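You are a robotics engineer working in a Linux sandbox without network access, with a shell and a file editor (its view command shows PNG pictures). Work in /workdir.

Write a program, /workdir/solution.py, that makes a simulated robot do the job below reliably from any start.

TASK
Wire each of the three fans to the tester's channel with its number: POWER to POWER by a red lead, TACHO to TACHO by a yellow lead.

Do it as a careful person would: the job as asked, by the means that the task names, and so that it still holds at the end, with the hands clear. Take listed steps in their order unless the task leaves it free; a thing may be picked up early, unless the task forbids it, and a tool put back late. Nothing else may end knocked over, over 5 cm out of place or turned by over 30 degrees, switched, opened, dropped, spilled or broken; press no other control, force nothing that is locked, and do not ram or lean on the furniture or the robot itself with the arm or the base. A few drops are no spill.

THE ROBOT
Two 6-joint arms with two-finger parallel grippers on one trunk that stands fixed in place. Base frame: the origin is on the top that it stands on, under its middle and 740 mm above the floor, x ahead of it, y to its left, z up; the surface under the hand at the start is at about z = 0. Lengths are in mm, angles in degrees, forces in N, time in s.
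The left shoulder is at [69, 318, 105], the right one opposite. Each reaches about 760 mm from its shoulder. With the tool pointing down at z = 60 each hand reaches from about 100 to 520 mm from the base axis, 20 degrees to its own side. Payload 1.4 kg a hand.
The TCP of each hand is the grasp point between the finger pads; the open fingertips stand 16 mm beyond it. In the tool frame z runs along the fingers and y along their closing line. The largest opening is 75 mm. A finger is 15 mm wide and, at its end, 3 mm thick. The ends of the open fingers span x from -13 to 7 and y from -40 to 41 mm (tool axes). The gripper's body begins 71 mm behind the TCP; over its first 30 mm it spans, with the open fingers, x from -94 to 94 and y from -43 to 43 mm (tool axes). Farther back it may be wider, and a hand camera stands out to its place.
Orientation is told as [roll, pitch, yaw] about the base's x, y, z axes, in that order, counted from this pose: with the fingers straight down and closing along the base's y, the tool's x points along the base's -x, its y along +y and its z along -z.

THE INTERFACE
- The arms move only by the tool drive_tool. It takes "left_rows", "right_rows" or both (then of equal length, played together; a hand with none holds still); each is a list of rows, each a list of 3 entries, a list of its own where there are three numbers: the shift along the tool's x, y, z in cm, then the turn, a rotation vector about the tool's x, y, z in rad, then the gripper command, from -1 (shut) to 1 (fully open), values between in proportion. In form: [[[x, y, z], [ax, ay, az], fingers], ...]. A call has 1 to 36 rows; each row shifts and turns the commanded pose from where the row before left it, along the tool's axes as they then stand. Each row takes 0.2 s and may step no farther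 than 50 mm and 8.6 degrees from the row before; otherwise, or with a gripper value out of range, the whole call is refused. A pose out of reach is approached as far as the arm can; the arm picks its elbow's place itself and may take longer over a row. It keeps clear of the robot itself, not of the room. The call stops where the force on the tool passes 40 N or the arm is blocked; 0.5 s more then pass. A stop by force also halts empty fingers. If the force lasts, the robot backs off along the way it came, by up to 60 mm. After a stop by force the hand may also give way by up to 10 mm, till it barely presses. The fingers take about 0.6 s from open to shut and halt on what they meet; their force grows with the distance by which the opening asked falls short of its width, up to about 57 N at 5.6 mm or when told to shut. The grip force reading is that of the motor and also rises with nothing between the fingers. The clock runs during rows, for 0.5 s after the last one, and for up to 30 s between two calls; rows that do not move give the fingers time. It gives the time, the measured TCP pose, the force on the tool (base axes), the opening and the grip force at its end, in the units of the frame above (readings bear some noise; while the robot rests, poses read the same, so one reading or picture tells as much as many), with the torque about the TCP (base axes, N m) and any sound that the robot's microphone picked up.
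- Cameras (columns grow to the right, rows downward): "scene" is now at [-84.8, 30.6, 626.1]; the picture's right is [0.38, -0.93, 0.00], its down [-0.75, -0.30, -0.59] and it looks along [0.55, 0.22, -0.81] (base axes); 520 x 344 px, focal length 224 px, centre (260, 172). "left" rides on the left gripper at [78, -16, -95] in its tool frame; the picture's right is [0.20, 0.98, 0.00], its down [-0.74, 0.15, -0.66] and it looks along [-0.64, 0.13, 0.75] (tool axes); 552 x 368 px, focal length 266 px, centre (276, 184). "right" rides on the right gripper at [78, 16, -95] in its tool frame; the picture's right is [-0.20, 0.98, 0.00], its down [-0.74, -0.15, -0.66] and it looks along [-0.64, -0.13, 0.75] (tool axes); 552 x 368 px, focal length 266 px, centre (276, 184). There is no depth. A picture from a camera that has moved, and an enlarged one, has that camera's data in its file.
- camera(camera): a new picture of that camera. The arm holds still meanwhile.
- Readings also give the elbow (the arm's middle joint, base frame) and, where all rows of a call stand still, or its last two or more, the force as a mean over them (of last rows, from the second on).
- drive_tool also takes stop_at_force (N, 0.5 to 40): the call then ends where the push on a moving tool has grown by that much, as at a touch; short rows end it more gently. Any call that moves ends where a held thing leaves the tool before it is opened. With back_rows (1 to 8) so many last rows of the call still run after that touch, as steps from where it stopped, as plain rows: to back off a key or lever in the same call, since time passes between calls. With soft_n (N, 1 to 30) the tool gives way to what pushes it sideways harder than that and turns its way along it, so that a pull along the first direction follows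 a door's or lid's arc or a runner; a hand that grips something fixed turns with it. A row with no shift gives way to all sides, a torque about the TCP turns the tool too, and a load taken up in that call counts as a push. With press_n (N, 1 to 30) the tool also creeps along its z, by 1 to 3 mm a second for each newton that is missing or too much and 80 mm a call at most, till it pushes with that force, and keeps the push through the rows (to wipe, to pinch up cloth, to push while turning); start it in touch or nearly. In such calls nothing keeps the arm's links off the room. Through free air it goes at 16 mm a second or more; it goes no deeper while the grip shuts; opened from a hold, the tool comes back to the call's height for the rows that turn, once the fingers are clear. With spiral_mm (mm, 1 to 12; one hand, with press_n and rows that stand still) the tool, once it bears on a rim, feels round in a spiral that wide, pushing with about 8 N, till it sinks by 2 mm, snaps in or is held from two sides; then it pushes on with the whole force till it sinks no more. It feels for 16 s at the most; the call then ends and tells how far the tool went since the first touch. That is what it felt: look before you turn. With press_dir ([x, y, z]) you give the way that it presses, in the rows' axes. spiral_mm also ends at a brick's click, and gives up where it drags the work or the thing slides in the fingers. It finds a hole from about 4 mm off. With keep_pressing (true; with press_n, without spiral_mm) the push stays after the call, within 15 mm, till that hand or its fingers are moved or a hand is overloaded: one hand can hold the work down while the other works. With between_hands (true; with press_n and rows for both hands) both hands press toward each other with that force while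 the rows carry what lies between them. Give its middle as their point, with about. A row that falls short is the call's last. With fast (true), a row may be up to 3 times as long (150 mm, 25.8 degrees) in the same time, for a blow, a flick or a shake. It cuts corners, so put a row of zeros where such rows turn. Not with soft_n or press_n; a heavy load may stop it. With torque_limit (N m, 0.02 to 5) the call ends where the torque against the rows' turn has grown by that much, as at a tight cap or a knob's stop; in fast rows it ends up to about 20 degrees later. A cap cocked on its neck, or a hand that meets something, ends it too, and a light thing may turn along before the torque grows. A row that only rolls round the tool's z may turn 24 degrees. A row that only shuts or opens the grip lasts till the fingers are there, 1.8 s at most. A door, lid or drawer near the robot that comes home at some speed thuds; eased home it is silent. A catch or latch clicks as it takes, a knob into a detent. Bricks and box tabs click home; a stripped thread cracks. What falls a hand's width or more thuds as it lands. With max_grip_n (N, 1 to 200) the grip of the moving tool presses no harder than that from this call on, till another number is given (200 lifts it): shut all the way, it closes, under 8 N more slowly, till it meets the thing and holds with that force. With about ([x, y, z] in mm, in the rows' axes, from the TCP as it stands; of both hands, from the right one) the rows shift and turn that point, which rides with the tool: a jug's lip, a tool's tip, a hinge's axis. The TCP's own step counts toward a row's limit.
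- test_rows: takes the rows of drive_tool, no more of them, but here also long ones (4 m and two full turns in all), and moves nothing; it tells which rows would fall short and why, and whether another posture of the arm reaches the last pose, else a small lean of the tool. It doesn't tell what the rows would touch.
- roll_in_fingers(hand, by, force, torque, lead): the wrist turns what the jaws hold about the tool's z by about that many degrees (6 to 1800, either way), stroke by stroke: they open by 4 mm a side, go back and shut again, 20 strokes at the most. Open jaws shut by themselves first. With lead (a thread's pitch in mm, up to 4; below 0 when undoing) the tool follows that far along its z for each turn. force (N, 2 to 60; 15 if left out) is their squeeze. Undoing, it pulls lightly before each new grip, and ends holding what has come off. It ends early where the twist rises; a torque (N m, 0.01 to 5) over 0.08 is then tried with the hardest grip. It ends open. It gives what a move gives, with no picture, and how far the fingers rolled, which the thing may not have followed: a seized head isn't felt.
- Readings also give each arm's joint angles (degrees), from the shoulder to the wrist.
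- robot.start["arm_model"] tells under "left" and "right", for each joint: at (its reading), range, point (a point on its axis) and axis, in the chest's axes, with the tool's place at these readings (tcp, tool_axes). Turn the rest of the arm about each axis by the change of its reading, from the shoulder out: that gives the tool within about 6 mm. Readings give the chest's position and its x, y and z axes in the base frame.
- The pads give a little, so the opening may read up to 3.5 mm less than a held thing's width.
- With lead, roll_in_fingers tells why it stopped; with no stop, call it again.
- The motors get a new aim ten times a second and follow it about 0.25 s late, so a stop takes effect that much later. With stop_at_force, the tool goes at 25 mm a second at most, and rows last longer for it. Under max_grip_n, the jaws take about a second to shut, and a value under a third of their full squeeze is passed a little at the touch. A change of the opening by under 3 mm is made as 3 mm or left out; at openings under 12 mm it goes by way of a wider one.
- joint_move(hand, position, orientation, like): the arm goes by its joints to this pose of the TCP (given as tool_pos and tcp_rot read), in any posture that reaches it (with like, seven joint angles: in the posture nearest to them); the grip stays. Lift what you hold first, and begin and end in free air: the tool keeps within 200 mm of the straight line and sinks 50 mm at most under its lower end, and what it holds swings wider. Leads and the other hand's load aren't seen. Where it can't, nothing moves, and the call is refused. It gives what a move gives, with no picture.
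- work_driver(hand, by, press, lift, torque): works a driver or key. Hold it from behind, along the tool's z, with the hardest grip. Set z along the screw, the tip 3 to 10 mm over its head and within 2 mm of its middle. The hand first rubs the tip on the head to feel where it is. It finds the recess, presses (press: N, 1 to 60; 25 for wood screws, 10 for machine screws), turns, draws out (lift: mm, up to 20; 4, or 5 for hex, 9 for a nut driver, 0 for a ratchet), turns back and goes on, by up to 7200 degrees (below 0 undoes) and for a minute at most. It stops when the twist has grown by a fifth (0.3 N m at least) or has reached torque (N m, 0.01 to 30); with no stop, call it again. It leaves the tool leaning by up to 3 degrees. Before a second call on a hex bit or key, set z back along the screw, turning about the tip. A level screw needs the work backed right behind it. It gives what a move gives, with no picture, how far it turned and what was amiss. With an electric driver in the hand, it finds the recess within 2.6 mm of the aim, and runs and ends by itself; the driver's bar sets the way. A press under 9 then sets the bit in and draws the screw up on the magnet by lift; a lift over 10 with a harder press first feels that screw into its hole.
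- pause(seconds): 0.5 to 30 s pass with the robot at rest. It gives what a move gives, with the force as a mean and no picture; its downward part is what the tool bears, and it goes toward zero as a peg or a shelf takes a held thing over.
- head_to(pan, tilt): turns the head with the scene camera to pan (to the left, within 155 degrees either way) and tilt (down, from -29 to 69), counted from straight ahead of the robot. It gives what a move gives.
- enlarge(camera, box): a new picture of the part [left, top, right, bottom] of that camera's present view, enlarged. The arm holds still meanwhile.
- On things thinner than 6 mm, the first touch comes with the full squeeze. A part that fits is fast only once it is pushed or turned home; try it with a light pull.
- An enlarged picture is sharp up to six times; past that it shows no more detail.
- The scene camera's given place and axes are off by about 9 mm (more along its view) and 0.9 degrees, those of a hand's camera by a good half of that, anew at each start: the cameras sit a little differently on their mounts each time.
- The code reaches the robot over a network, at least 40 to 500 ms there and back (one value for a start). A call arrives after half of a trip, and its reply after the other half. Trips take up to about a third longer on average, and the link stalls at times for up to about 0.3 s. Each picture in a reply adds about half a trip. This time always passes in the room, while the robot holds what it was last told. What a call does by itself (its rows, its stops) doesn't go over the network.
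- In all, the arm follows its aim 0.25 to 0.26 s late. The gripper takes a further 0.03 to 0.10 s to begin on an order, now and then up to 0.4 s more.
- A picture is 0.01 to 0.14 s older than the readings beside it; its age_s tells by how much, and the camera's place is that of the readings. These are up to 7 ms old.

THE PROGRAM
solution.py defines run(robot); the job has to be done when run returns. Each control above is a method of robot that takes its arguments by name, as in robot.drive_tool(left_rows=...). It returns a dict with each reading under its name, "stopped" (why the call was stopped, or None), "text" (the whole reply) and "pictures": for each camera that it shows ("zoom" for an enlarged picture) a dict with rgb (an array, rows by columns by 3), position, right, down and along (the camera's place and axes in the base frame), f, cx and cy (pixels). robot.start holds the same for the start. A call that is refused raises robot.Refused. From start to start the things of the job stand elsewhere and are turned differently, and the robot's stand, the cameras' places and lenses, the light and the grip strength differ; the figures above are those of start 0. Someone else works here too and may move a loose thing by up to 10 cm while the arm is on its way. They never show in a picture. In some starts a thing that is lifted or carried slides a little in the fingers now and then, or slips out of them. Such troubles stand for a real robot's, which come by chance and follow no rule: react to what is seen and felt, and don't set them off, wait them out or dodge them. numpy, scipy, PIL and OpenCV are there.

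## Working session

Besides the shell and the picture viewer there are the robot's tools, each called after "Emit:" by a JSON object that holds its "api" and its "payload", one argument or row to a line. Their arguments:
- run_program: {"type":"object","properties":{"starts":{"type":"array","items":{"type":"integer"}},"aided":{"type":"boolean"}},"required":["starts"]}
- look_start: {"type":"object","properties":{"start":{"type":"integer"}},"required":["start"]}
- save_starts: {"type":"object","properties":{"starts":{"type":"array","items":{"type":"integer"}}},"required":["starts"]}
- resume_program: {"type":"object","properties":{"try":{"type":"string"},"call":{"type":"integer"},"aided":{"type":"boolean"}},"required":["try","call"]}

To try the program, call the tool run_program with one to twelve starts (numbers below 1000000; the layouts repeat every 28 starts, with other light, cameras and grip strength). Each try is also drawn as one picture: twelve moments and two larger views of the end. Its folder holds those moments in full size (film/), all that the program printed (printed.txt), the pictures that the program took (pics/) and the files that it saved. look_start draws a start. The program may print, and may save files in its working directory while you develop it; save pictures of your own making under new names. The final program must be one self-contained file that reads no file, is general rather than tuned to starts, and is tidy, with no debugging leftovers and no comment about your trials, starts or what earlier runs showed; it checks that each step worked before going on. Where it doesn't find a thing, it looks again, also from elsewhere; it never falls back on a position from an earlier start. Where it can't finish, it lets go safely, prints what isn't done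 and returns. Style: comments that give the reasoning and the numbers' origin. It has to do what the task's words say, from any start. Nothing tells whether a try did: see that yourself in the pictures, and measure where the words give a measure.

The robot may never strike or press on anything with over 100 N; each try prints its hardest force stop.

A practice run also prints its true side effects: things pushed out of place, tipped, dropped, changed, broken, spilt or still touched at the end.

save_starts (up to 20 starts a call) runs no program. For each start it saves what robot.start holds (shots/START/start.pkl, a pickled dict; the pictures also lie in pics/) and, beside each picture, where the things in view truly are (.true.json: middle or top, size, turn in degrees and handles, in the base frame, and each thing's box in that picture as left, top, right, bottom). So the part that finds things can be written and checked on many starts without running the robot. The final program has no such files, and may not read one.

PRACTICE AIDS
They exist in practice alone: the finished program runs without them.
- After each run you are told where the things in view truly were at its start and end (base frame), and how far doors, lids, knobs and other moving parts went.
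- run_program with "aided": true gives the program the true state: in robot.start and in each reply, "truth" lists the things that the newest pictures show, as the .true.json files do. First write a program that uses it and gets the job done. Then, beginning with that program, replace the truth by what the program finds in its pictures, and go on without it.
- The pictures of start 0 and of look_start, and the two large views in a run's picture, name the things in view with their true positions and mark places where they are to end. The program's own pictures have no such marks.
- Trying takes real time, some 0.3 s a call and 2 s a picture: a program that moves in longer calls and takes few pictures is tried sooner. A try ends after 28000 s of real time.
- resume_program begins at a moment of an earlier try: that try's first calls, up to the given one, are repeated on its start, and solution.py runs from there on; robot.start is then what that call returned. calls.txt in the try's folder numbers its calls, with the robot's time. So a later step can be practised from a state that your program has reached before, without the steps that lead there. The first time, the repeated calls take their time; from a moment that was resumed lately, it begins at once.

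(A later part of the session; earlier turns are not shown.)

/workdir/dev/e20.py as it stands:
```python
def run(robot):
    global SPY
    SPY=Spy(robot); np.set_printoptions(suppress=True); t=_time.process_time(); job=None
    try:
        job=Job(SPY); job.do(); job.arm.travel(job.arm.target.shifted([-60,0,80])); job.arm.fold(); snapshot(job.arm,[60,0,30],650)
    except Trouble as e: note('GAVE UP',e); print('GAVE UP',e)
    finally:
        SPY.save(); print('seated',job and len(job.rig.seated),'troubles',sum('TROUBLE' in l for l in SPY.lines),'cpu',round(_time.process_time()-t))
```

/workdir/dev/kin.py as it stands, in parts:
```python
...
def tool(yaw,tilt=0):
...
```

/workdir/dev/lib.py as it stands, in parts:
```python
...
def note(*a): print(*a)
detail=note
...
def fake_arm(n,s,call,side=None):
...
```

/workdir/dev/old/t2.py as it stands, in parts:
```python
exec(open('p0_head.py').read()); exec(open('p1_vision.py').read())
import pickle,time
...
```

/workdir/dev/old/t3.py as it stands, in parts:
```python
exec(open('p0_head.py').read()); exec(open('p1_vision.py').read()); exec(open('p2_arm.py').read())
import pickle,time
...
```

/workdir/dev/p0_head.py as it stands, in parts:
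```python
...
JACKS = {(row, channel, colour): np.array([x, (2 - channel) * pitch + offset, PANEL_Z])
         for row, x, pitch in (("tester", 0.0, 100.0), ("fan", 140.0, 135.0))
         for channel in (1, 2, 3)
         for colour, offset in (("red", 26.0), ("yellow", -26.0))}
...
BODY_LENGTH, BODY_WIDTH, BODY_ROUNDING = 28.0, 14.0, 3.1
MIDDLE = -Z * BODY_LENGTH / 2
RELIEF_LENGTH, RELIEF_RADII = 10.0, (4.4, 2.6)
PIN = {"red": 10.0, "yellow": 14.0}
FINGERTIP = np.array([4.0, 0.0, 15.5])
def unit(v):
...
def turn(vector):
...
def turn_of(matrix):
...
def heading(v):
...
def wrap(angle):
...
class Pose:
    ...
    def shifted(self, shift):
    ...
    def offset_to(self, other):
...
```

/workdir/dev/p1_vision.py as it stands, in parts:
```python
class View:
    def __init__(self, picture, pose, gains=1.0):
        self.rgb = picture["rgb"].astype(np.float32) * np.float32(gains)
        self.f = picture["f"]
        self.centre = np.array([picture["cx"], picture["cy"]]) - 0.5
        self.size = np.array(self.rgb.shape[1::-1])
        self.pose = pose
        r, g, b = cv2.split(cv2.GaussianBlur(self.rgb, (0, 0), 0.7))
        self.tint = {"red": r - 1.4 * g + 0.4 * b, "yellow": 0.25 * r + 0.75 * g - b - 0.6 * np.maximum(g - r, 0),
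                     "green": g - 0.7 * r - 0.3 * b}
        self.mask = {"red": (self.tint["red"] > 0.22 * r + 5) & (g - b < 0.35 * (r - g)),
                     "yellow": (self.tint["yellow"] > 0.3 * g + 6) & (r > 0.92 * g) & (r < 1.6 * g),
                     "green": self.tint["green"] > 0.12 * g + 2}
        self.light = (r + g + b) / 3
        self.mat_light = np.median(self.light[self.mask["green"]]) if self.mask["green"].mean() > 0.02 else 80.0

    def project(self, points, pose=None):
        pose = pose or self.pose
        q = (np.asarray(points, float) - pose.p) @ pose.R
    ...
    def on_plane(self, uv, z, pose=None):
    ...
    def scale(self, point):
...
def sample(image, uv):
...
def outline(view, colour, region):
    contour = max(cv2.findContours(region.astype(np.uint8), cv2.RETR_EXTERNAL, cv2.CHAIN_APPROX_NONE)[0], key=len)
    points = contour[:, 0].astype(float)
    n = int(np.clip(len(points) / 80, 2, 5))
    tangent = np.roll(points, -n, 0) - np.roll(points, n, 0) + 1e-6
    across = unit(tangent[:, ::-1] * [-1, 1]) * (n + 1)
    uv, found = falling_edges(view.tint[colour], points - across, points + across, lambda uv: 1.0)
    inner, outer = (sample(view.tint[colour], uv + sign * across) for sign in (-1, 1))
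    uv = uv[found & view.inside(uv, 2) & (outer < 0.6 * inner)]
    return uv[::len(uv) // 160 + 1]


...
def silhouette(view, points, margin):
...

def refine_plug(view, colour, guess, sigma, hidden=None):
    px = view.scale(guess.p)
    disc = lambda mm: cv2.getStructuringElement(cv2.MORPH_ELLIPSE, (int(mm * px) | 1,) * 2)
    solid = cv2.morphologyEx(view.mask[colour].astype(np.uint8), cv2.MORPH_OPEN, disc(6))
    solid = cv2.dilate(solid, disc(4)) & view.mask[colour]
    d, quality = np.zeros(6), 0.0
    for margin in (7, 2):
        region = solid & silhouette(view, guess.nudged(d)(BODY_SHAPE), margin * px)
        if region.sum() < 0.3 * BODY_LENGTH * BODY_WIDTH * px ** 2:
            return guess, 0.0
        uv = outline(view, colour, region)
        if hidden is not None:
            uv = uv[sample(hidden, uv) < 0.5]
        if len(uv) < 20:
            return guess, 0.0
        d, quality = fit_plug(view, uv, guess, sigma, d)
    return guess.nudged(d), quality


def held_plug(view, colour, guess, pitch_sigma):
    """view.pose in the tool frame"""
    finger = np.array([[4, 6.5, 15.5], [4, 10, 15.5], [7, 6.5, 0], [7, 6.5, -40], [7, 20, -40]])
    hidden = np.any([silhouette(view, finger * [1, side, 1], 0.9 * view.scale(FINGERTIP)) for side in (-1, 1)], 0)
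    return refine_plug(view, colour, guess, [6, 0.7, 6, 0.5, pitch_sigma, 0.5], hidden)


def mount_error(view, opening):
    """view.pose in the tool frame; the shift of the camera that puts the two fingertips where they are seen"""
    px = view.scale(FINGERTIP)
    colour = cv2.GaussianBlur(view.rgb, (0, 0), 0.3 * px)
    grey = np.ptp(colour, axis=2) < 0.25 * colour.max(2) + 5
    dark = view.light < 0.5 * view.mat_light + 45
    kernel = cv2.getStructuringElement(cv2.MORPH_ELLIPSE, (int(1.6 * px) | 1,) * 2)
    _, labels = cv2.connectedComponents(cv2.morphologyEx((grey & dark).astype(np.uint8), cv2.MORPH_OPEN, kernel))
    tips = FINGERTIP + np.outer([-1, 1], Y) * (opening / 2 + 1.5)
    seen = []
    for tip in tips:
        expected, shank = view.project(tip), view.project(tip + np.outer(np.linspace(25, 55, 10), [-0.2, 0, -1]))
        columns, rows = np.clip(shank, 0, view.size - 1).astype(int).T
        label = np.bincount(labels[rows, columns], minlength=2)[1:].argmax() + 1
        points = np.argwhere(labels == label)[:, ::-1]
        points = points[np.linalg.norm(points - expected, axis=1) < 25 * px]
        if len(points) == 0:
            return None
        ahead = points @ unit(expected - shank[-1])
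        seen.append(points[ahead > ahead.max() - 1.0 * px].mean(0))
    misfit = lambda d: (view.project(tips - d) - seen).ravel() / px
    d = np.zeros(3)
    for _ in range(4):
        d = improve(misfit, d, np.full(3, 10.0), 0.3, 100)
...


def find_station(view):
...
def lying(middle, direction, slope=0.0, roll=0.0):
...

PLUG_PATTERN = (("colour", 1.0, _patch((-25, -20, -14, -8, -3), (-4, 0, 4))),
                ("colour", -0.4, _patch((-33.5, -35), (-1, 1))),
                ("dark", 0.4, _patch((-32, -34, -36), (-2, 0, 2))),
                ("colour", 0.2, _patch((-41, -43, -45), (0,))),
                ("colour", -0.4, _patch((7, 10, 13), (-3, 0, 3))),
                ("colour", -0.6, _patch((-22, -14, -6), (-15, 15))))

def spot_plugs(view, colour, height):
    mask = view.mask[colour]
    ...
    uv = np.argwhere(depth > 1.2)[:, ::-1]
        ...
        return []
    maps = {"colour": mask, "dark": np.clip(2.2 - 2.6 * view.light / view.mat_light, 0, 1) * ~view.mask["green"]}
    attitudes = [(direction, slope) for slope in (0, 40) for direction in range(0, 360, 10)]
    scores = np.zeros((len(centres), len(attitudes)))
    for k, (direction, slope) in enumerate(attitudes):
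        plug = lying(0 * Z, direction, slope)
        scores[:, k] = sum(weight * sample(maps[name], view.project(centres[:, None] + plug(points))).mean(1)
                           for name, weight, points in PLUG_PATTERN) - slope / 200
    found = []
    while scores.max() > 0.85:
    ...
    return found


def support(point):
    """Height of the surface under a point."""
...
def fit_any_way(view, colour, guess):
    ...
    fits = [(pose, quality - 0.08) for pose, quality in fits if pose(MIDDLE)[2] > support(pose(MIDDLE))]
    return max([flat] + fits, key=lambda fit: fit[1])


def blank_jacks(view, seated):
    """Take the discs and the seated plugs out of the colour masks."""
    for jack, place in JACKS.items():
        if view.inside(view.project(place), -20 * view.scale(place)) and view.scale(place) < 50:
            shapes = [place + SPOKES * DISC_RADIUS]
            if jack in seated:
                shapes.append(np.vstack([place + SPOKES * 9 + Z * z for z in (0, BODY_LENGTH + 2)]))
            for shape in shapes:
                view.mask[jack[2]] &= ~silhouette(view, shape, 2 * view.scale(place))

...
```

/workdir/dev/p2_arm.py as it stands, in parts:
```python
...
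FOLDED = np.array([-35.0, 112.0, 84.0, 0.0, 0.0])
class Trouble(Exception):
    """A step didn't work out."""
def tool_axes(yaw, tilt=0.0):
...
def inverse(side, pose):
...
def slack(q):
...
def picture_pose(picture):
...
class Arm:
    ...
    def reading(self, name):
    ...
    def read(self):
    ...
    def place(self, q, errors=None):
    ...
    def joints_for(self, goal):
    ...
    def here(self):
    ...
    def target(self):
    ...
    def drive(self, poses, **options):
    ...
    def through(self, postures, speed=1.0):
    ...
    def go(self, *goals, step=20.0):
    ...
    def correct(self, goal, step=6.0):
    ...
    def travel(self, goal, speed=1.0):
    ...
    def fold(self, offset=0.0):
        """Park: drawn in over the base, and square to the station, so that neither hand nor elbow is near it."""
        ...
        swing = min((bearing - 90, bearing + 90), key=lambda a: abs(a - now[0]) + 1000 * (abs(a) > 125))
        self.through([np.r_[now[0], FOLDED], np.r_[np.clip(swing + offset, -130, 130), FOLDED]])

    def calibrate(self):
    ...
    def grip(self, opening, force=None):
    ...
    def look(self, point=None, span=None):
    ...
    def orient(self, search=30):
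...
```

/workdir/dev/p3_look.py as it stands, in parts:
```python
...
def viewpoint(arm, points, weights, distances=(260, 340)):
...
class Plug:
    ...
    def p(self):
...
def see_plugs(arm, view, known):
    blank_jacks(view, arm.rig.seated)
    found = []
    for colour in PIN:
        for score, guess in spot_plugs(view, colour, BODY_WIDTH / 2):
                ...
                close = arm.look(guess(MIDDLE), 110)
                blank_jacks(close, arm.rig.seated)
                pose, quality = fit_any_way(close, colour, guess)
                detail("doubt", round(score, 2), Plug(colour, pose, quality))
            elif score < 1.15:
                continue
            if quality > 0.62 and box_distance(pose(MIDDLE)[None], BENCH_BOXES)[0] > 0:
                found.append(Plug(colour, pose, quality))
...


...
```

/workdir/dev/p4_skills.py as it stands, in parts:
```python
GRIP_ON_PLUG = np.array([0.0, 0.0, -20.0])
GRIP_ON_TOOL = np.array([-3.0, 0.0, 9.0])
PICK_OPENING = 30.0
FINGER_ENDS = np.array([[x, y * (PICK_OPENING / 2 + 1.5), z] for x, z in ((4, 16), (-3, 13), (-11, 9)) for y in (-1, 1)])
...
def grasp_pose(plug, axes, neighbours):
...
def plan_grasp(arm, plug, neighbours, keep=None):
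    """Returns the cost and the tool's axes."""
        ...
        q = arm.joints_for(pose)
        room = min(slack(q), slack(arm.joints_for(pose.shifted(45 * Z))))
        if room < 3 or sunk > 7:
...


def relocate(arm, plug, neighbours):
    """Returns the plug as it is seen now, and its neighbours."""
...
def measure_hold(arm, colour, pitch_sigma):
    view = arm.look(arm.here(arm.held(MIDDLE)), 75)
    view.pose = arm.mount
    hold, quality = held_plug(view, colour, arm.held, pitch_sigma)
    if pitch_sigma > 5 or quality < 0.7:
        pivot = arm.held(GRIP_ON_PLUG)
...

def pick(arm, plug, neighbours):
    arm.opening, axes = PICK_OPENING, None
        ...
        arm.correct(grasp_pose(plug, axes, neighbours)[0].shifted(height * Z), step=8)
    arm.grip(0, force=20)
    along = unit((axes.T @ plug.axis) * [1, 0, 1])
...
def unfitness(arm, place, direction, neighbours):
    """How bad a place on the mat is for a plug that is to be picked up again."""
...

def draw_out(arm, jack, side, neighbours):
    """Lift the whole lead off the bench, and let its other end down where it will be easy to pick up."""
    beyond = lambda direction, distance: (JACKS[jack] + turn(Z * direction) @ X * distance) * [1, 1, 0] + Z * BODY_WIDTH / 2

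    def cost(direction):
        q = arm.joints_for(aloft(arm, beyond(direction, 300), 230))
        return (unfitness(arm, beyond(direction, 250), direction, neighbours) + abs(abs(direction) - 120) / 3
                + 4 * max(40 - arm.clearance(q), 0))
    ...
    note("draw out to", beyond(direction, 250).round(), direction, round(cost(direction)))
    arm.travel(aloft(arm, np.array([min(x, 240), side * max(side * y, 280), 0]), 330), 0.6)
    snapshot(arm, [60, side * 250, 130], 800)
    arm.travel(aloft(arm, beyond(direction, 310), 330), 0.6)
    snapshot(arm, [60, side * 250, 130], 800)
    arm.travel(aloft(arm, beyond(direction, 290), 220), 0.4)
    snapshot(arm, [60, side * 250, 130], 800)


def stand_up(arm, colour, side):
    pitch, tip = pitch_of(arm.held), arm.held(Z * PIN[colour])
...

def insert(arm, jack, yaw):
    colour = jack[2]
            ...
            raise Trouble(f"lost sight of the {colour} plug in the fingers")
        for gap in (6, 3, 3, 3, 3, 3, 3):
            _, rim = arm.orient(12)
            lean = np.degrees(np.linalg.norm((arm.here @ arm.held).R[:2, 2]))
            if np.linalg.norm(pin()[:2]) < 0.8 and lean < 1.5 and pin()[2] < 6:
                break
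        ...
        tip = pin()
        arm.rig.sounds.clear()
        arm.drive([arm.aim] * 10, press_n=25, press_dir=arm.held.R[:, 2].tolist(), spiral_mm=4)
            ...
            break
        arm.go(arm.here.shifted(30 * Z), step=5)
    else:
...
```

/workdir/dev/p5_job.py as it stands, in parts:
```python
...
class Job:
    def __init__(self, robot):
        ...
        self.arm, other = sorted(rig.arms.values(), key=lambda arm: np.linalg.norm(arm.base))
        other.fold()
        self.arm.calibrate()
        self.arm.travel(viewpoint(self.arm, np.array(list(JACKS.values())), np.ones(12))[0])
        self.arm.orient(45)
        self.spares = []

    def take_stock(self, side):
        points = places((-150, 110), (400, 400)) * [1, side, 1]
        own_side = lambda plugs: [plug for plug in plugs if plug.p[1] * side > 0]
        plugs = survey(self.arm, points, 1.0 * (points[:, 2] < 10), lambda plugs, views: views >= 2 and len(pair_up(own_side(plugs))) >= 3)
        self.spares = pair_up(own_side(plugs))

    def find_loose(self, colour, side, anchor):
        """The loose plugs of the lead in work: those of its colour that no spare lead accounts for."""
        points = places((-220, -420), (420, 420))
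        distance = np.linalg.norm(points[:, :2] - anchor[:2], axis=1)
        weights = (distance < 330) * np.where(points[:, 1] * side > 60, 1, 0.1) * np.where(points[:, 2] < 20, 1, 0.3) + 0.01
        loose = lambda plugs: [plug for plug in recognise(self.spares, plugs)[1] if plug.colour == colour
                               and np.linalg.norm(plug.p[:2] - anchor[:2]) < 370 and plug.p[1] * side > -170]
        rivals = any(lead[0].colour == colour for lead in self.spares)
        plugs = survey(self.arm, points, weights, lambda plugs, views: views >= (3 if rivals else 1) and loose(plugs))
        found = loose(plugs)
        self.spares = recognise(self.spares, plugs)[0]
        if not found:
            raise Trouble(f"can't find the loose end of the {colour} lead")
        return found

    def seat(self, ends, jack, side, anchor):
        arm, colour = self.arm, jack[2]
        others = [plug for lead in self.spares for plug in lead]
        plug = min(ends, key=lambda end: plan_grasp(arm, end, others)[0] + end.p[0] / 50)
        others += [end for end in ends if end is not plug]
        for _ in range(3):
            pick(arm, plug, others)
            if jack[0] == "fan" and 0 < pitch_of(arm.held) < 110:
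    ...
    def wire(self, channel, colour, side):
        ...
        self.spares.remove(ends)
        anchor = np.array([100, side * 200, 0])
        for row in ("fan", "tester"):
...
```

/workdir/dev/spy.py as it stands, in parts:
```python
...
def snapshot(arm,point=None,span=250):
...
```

```bash
cd /workdir/dev; python3 - <<'EOF'
s=open('p1_vision.py').read()
s=s.replace('''        self.mat_light = np.median(self.light[self.mask["green"]]) if self.mask["green"].mean() > 0.02 else 80.0
''','''        self.mat_light = np.median(self.light[self.mask["green"]]) if self.mask["green"].mean() > 0.02 else 80.0
        self.mask["dark"] = np.clip(2.2 - 2.6 * self.light / self.mat_light, 0, 1) * ~self.mask["green"]
        self.hidden = np.zeros(self.light.shape, bool)
''')
s=s.replace("def refine_plug(view, colour, guess, sigma, hidden=None):","def refine_plug(view, colour, guess, sigma):")
s=s.replace('''        if hidden is not None:
            uv = uv[sample(hidden, uv) < 0.5]
''','')
s=s.replace("(outer < 0.6 * inner)]","(outer < 0.6 * inner) & (sample(view.hidden, uv) < 0.5)]")
a=s.index('def held_plug'); b=s.index('def mount_error')
s=s[:a]+'''def hide_fingers(view, tool, opening, margin):
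    finger = np.array([[4, 0, 15.5], [4, 3.5, 15.5], [7, 0, 0], [7, 0, -40], [7, 13.5, -40], [-11, 3.5, 9], [-40, 13.5, -40]])
    for side in (-1, 1):
        view.hidden |= silhouette(view, tool((finger + Y * opening / 2) * [1, side, 1]), margin * view.scale(tool(FINGERTIP)))


def held_plug(view, colour, guess, pitch_sigma):
    """view.pose in the tool frame"""
    return refine_plug(view, colour, guess, [6, 0.7, 6, 0.5, pitch_sigma, 0.5])


'''+s[b:]
s=s.replace('''    maps = {"colour": mask, "dark": np.clip(2.2 - 2.6 * view.light / view.mat_light, 0, 1) * ~view.mask["green"]}
''','')
s=s.replace('''        plug = lying(0 * Z, direction, slope)
        scores[:, k] = sum(weight * sample(maps[name], view.project(centres[:, None] + plug(points))).mean(1)
                           for name, weight, points in PLUG_PATTERN) - slope / 200
''','''        scores[:, k] = likeness(view, colour, lying(0 * Z, direction, slope), centres) - slope / 200
''')
s=s.replace('''def spot_plugs(''','''def likeness(view, colour, plug, shifts=np.zeros((1, 3))):
    return sum(weight * sample(view.mask[name or colour], view.project(shifts[:, None] + plug(points))).mean(1)
               for name, weight, points in PLUG_PATTERN)


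def spot_plugs(''').replace('("colour", ','(None, ')
s=s.replace('''    return max([flat] + fits, key=lambda fit: fit[1])
''','''    return max([flat] + fits, key=lambda fit: fit[1])


def right_way_round(view, colour, plug):
    """The body looks the same from both ends; the relief and the cord tell them apart. Returns the pose and its likeness."""
    options = []
    for axis in (plug.R[:, 2], -plug.R[:, 2]):
        across = unit(np.cross(axis, view.pose.p - plug.p))
        facing = Pose(plug(MIDDLE) + axis * BODY_LENGTH / 2, np.array([np.cross(across, axis), across, axis]).T)
        options.append(float(likeness(view, colour, facing)[0]))
    return (plug if options[0] >= options[1] else plug @ Pose(2 * MIDDLE, turn(X * 180))), max(options)
''')
open('p1_vision.py','w').write(s)

s=open('p3_look.py').read()
s=s.replace('''                pose, quality = fit_any_way(close, colour, guess)
                detail("doubt", round(score, 2), Plug(colour, pose, quality))
            elif score < 1.15:
                continue
            if quality > 0.62 and''','''                pose, quality = fit_any_way(close, colour, guess)
                pose, score = right_way_round(close, colour, pose)
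                detail("doubt", round(score, 2), Plug(colour, pose, quality))
            if quality > 0.62 and score > 1.1 and''')
s=s.replace('''    blank_jacks(view, arm.rig.seated)
    found = []''','''    blank_jacks(view, arm.rig.seated)
    hide_fingers(view, arm.here, arm.opening, 1.5)
    found = []''').replace('''                blank_jacks(close, arm.rig.seated)
''','''                blank_jacks(close, arm.rig.seated)
                hide_fingers(close, arm.here, arm.opening, 1.5)
''')
open('p3_look.py','w').write(s)

s=open('p4_skills.py').read()
s=s.replace('''    blank_jacks(view, arm.rig.seated)
    spots''','''    blank_jacks(view, arm.rig.seated)
    hide_fingers(view, arm.here, arm.opening, 1.5)
    spots''')
s=s.replace('''    view.pose = arm.mount
    hold, quality''','''    view.pose = arm.mount
    hide_fingers(view, Pose(0 * Z, np.eye(3)), 13, 0.9)
    hold, quality''')
a=s.index('def pick('); b=s.index('    arm.grip(0, force=20)')
s=s[:a]+'''def hover(plug, axes, height):
    return Pose(plug.pose(GRIP_ON_PLUG) - axes @ GRIP_ON_TOOL + height * unit(Z - axes[:, 2]), axes)


def pick(arm, plug, neighbours):
    arm.opening, axes = PICK_OPENING + 10, None
    for _ in range(3):
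        last, (cost, axes) = axes, plan_grasp(arm, plug, neighbours, axes)
        if axes is None:
            raise Trouble(f"no way to grip the {plug.colour} plug")
        if last is not None and np.linalg.norm(turn_of(axes @ last.T)) < 25:
            break
        arm.travel(hover(plug, axes, 45))
        plug, neighbours = relocate(arm, plug, neighbours)
    note("grasp", plug, "yaw", round(heading(-axes[:, 0])), "tilt/lean", np.degrees(np.arcsin(axes[2, :2] * [-1, 1])).round(), "cost", round(cost))
    arm.correct(hover(plug, axes, 22), step=8)
    arm.opening = PICK_OPENING
    direction = heading(plug.axis)
    plug, neighbours = relocate(arm, plug, neighbours)
    axes = turn(Z * np.clip(wrap(heading(plug.axis) - direction), -10, 10)) @ axes
    goal = grasp_pose(plug, axes, neighbours)[0]
    for height in (20, 17, -3):
        arm.correct(goal.shifted(height * Z), step=8)
    detail("descended", arm.here.offset_to(goal).round(1))
'''+s[b:]
s=s.replace("slack(arm.joints_for(pose.shifted(45 * Z))))","slack(arm.joints_for(hover(plug, axes, 30))))")
s=s.replace('''def draw_out(arm, jack, side, neighbours):
    """Lift the whole lead off the bench, and let its other end down where it will be easy to pick up."""
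''','''def draw_out(arm, picker, jack, side, neighbours):
    """Lift the whole lead off the bench, and let its other end down where it will be easy to pick up."""
''').replace("unfitness(arm, beyond(direction, 250), direction, neighbours)","unfitness(picker, beyond(direction, 250), direction, neighbours)")
s=s.replace(", 330), 0.6)\n    snapshot(arm, [60, side * 250, 130], 800)",", 370), 0.6)").replace(", 220), 0.4)\n    snapshot(arm, [60, side * 250, 130], 800)",", 220), 0.4)")
s=s.replace('''def stand_up(''','''def cord_pose(point, axes):
    pose = Pose(point - axes @ [1, 0, 14], axes)
    return pose.shifted(-Z * pose(FINGER_ENDS * [1, 0.2, 1])[:, 2].min())


def plan_tow(arm, ends):
    """Returns the cost, the point on the cord and the tool's axes."""
    options = []
    for plug, behind, skew, tilt, lean in itertools.product(ends, (35, 60, 85, 110), range(-45, 46, 15), range(-20, 41, 10), range(-20, 21, 10)):
        point = plug.pose(-Z * (BODY_LENGTH + RELIEF_LENGTH + behind)) * [1, 1, 0] + CORD_RADIUS * Z
        for sense in (0, 180):
            axes = turn(Z * (heading(plug.axis) + sense + skew)) @ turn(X * lean) @ tool_axes(0, tilt)
            options.append((behind / 10 + skew ** 2 / 100 + lean ** 2 / 20 + (tilt + 20) ** 2 / 200, point, axes))
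    best = (np.inf, None, None)
    for cost, point, axes in sorted(options, key=lambda option: option[0]):
        if cost > best[0]:
            break
        q = arm.joints_for(cord_pose(point, axes))
        room = min(slack(q), slack(arm.joints_for(cord_pose(point, axes).shifted(30 * Z))))
        if room > 3 and support(point) == 0:
            clearance, cords = arm.room(q, PICK_OPENING)
            if clearance > 3:
                cost += 3 * max(15 - room, 0) + 3 * max(18 - clearance, 0) + max(-cords, 0) / 1.5
                best = min(best, (cost, point, axes), key=lambda option: option[0])
    return best


def take_cord(arm, colour, point, axes):
    arm.opening = PICK_OPENING + 10
    arm.travel(cord_pose(point, axes).shifted(35 * Z))
    for height in (15, 12, -7):
        view = arm.look(point, 130)
        width = cv2.distanceTransform(view.mask[colour].astype(np.uint8), cv2.DIST_L2, 3) / view.scale(point)
        middle = view.on_plane(np.argwhere((width > 0.6 * CORD_RADIUS) & (cv2.dilate(width, np.ones((31, 31))) < 4))[:, ::-1], CORD_RADIUS)
        off = np.linalg.norm(middle - point, axis=1)
        if off.min(initial=99) > 30:
            raise Trouble(f"the {colour} cord isn't where it was expected")
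        point = middle[np.linalg.norm(middle - middle[off.argmin()], axis=1) < 4].mean(0)
        arm.opening = PICK_OPENING
        arm.correct(cord_pose(point, axes).shifted(height * Z), step=8)
    arm.grip(0, force=30)
    arm.go(arm.target.shifted(45 * Z), step=12)
    note("cord", point.round(), "yaw", round(heading(-axes[:, 0])), "tilt/lean", np.degrees(np.arcsin(axes[2, :2] * [-1, 1])).round(), arm.reading("width"))
    if not 1 < arm.reading("width") < 12:
        raise Trouble(f"missed the {colour} cord")


def stand_up(''')
a=s.index('        arm.rig.sounds.clear()'); b=s.index('        arm.go(arm.here.shifted(30 * Z), step=5)')
s=s[:a]+'''        home = press(arm, [arm.aim] * 10, spiral_mm=4)
        note("insert", jack, "yaw", yaw, "tip", tip.round(1), round(lean, 1), rim, "->", pin().round(1), home)
        if not home and pin()[2] < -4:
            tip = Pose(arm.held(Z * PIN[colour]), arm.held.R)
            leans = [[0, 0]] * 3 + [[0, a] for a in (1, 2, 3, 4, 4)] + [[3 * np.sin(a), 3 * np.cos(a)] for a in np.linspace(0, 2 * np.pi, 19)] + [[0, 2]] * 2
            home = press(arm, [arm.aim @ tip @ Pose(0 * Z, turn([*lean, 0])) @ tip.inverse() for lean in leans])
            note("rocked", pin().round(1), home)
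        if home:
            break
'''+s[b:]
s=s.replace('''def insert(''','''def press(arm, poses, **options):
    snaps = arm.rig.sounds.count("snap")
    arm.drive(poses, press_n=25, press_dir=arm.held.R[:, 2].tolist(), **options)
    arm.aim = arm.read
    arm.orient(12)
    return arm.rig.sounds.count("snap") > snaps


def insert(''')
s=s.replace("for gap in (6, 3, 3, 3, 3, 3, 3):","for gap in (5, 2.5, 2.5, 2.5, 2.5, 2.5, 2.5):").replace("pin()[2] < 6:","pin()[2] < 4.5:")
open('p4_skills.py','w').write(s)
s=open('p0_head.py').read()
s=s.replace("PIN = ","CORD_RADIUS = 2.2\nPIN = ")
open('p0_head.py','w').write(s)

s=open('p5_job.py').read()
s=s.replace('''        other.fold()
        self.arm.calibrate()
        self.arm.travel(viewpoint(self.arm, np.array(list(JACKS.values())), np.ones(12))[0])
        self.arm.orient(45)
        self.spares = []
''','''        self.spares = []
        self.hand_over(other, self.arm)

    def hand_over(self, resting, working):
        resting.fold()
        if not working.sightings:
            working.calibrate()
            working.travel(viewpoint(working, np.array(list(JACKS.values())), np.ones(12))[0])
            working.orient(45)

    def tow(self, ends, jack, side):
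        plans = {arm: plan_tow(arm, ends) for arm in self.rig.arms.values()}
        arm = min(plans, key=lambda arm: plans[arm][0] + 15 * (arm is not self.arm))
        cost, point, axes = plans[arm]
        note("tow", arm.side, [round(min(p[0], 999)) for p in plans.values()])
        if point is None:
            raise Trouble(f"the {jack[2]} lead is out of reach")
        try:
            if arm is not self.arm:
                self.hand_over(self.arm, arm)
            take_cord(arm, jack[2], point, axes)
            draw_out(arm, self.arm, jack, side, [plug for lead in self.spares for plug in lead])
            arm.travel(Pose([30, side * 225, 45], tool_axes(heading([30, side * 225, 0] - arm.base))), 0.5)
        finally:
            arm.grip(PICK_OPENING)
            arm.go(arm.here.shifted(60 * Z))
            snapshot(arm, [60, side * 200, 30], 650)
            if arm is not self.arm:
                self.hand_over(arm, self.arm)
''')
s=s.replace('''        others += [end for end in ends if end is not plug]
''','''        if plan_grasp(arm, plug, others)[0] > 110 and jack[0] == "fan":
            self.tow(ends, jack, side)
            ends = self.find_loose(colour, side, anchor)
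            plug = min(ends, key=lambda end: plan_grasp(arm, end, others)[0] + end.p[0] / 50)
        others += [end for end in ends if end is not plug]
''').replace("draw_out(arm, jack, side,","draw_out(arm, arm, jack, side,")
s=s.replace("anchor = np.array([100, side * 200, 0])","anchor = np.array([100, side * 260, 0])")
open('p5_job.py','w').write(s)
s=open('p2_arm.py').read()
s=s.replace('''        self.through([np.r_[now[0], FOLDED], np.r_[np.clip(swing + offset, -130, 130), FOLDED]])
''','''        self.travel(self.place(np.r_[now[0], FOLDED]))
        self.through([np.r_[np.clip(swing + offset, -130, 130), FOLDED]])
''')
open('p2_arm.py','w').write(s)
EOF
cat > /tmp/t.py <<'EOF'
exec(open('/workdir/dev/lib.py').read())
import json
base={'left':fake_arm(24,0,14),'right':fake_arm(24,3,18)}
for s,P,h in ((3,[(344,194),(297,189)],-84),(6,[(249,249),(292,228)],-116),(24,[(269,-230),(316,-224)],98),(26,[(190,-260),(236,-246)],108),(27,[(300,-229),(348,-229)],90),(2,[(310,-240),(358,-240)],90),(22,[(300,190),(348,190)],-90),(17,[(150,-258),(198,-258)],90)):
    st=pickle.load(open(f'/workdir/shots/{s}/start.pkl','rb')); p=st['pictures']['scene']; v=View(p,picture_pose(p)); _,S=find_station(v)
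    ends=[Plug('red',lying(np.r_[q,7.],h),1) for q in P]; out=[]
    for a in base.values():
        a.rig.station=S; a.errors[:]=0; t=time.time(); c,pt,ax=plan_tow(a,ends); t=time.time()-t
        out.append(f"{a.side} {c:.0f} "+('' if pt is None else f"{pt[:2].round()} yaw {heading(-ax[:,0]):.0f} {np.degrees(np.arcsin(ax[2,:2]*[-1,1])).round()}")+f" {t:.1f}s plug {min(plan_grasp(a,e,[])[0] for e in ends):.0f}")
    print(s,out)
EOF
python3 /tmp/t.py; sh mk.sh e20.py
```

```text
3 ['left 29 [286. 297.] yaw -69 [40.  0.] 0.3s plug inf', 'right 46 [286. 297.] yaw 57 [ 29. -10.] 0.5s plug inf']
6 ['left 11 [275. 302.] yaw 75 [-20. -10.] 0.2s plug 31', 'right 18 [275. 302.] yaw 49 [30.  0.] 0.2s plug 77']
24 ['left 69 [ 277. -288.] yaw -45 [39. 10.] 0.6s plug inf', 'right 15 [ 281. -313.] yaw -80 [-10.  10.] 0.2s plug 81']
26 ['left 30 [ 208. -316.] yaw -42 [40.  0.] 0.3s plug 131', 'right 6 [ 208. -316.] yaw -87 [-20.   0.] 0.1s plug 15']
27 ['left 90 [ 300. -288.] yaw -61 [37. 20.] 0.6s plug inf', 'right 16 [ 300. -313.] yaw 92 [ 10. -10.] 0.2s plug 57']
2 ['left 108 [ 310. -299.] yaw -61 [37. 20.] 0.5s plug inf', 'right 19 [ 310. -299.] yaw 79 [ 20. -10.] 0.2s plug 67']
22 ['left 18 [300. 249.] yaw 118 [-10. -10.] 0.2s plug 58', 'right inf  0.6s plug inf']
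17 ['left inf  0.6s plug inf', 'right 41 [ 150. -342.] yaw -68 [39. 10.] 0.4s plug 140']
```

```bash
cd /workdir; ls; ls dev; wc -l dev/p*.py dev/spy.py dev/e20.py; cat dev/p0_head.py
```

```text
dev
ls.py
n.sh
pics
runs
sheet.py
shots
solution.py
start0
topdown_truth.py
view
e20.py
kin.py
lib.py
mk.sh
old
p0_head.py
p1_vision.py
p2_arm.py
p3_look.py
p4_skills.py
p5_job.py
snaps.py
spy.py
stations.pkl
t_kin.py
   68 dev/p0_head.py
  378 dev/p1_vision.py
  285 dev/p2_arm.py
  102 dev/p3_look.py
  322 dev/p4_skills.py
  153 dev/p5_job.py
   45 dev/spy.py
    8 dev/e20.py
 1361 total
import itertools

import cv2
import numpy as np
from scipy.spatial.transform import Rotation

X, Y, Z = np.eye(3)

PANEL_Z, PLATE_Z = 45.0, 5.0
DISC_RADIUS = 12.55
JACKS = {(row, channel, colour): np.array([x, (2 - channel) * pitch + offset, PANEL_Z])
         for row, x, pitch in (("tester", 0.0, 100.0), ("fan", 140.0, 135.0))
         for channel in (1, 2, 3)
         for colour, offset in (("red", 26.0), ("yellow", -26.0))}
STATION_BOXES = np.array([[[-43, -155, 0], [27, 155, PANEL_Z]], [[97, -206, 0], [282, 206, PLATE_Z]],
                          [[222, -200, 0], [282, 200, 140]]]
                         + [[[103, y - 50, 0], [164, y + 50, PANEL_Z]] for y in (-135, 0, 135)], float)
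BENCH_BOXES = np.array([[[545, -900, 0], [700, 900, 300]], [[345, -700, 0], [545, -345, 80]]], float)
BODY_LENGTH, BODY_WIDTH, BODY_ROUNDING = 28.0, 14.0, 3.1
MIDDLE = -Z * BODY_LENGTH / 2
RELIEF_LENGTH, RELIEF_RADII = 10.0, (4.4, 2.6)
CORD_RADIUS = 2.2
PIN = {"red": 10.0, "yellow": 14.0}
FINGERTIP = np.array([4.0, 0.0, 15.5])


def unit(v):
    v = np.asarray(v, float)
    return v / np.linalg.norm(v, axis=-1, keepdims=True)


def turn(vector):
    return cv2.Rodrigues(np.radians(np.asarray(vector, float)))[0]


def turn_of(matrix):
    return np.degrees(Rotation.from_matrix(matrix).as_rotvec())


def heading(v):
    return float(np.degrees(np.arctan2(v[1], v[0])))


def wrap(angle):
    return (angle + 180) % 360 - 180


class Pose:
    def __init__(self, p, R):
        self.p, self.R = np.array(p, float), R

    def __matmul__(self, other):
        return Pose(self.p + self.R @ other.p, self.R @ other.R)

    def __call__(self, points):
        return np.asarray(points, float) @ self.R.T + self.p

    def inverse(self):
        return Pose(-self.R.T @ self.p, self.R.T)

    def shifted(self, shift):
        return Pose(self.p + shift, self.R)

    def nudged(self, d):
        return Pose(self.p + d[:3], turn(d[3:]) @ self.R)

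    def offset_to(self, other):
        return np.r_[other.p - self.p, turn_of(other.R @ self.R.T)]
```

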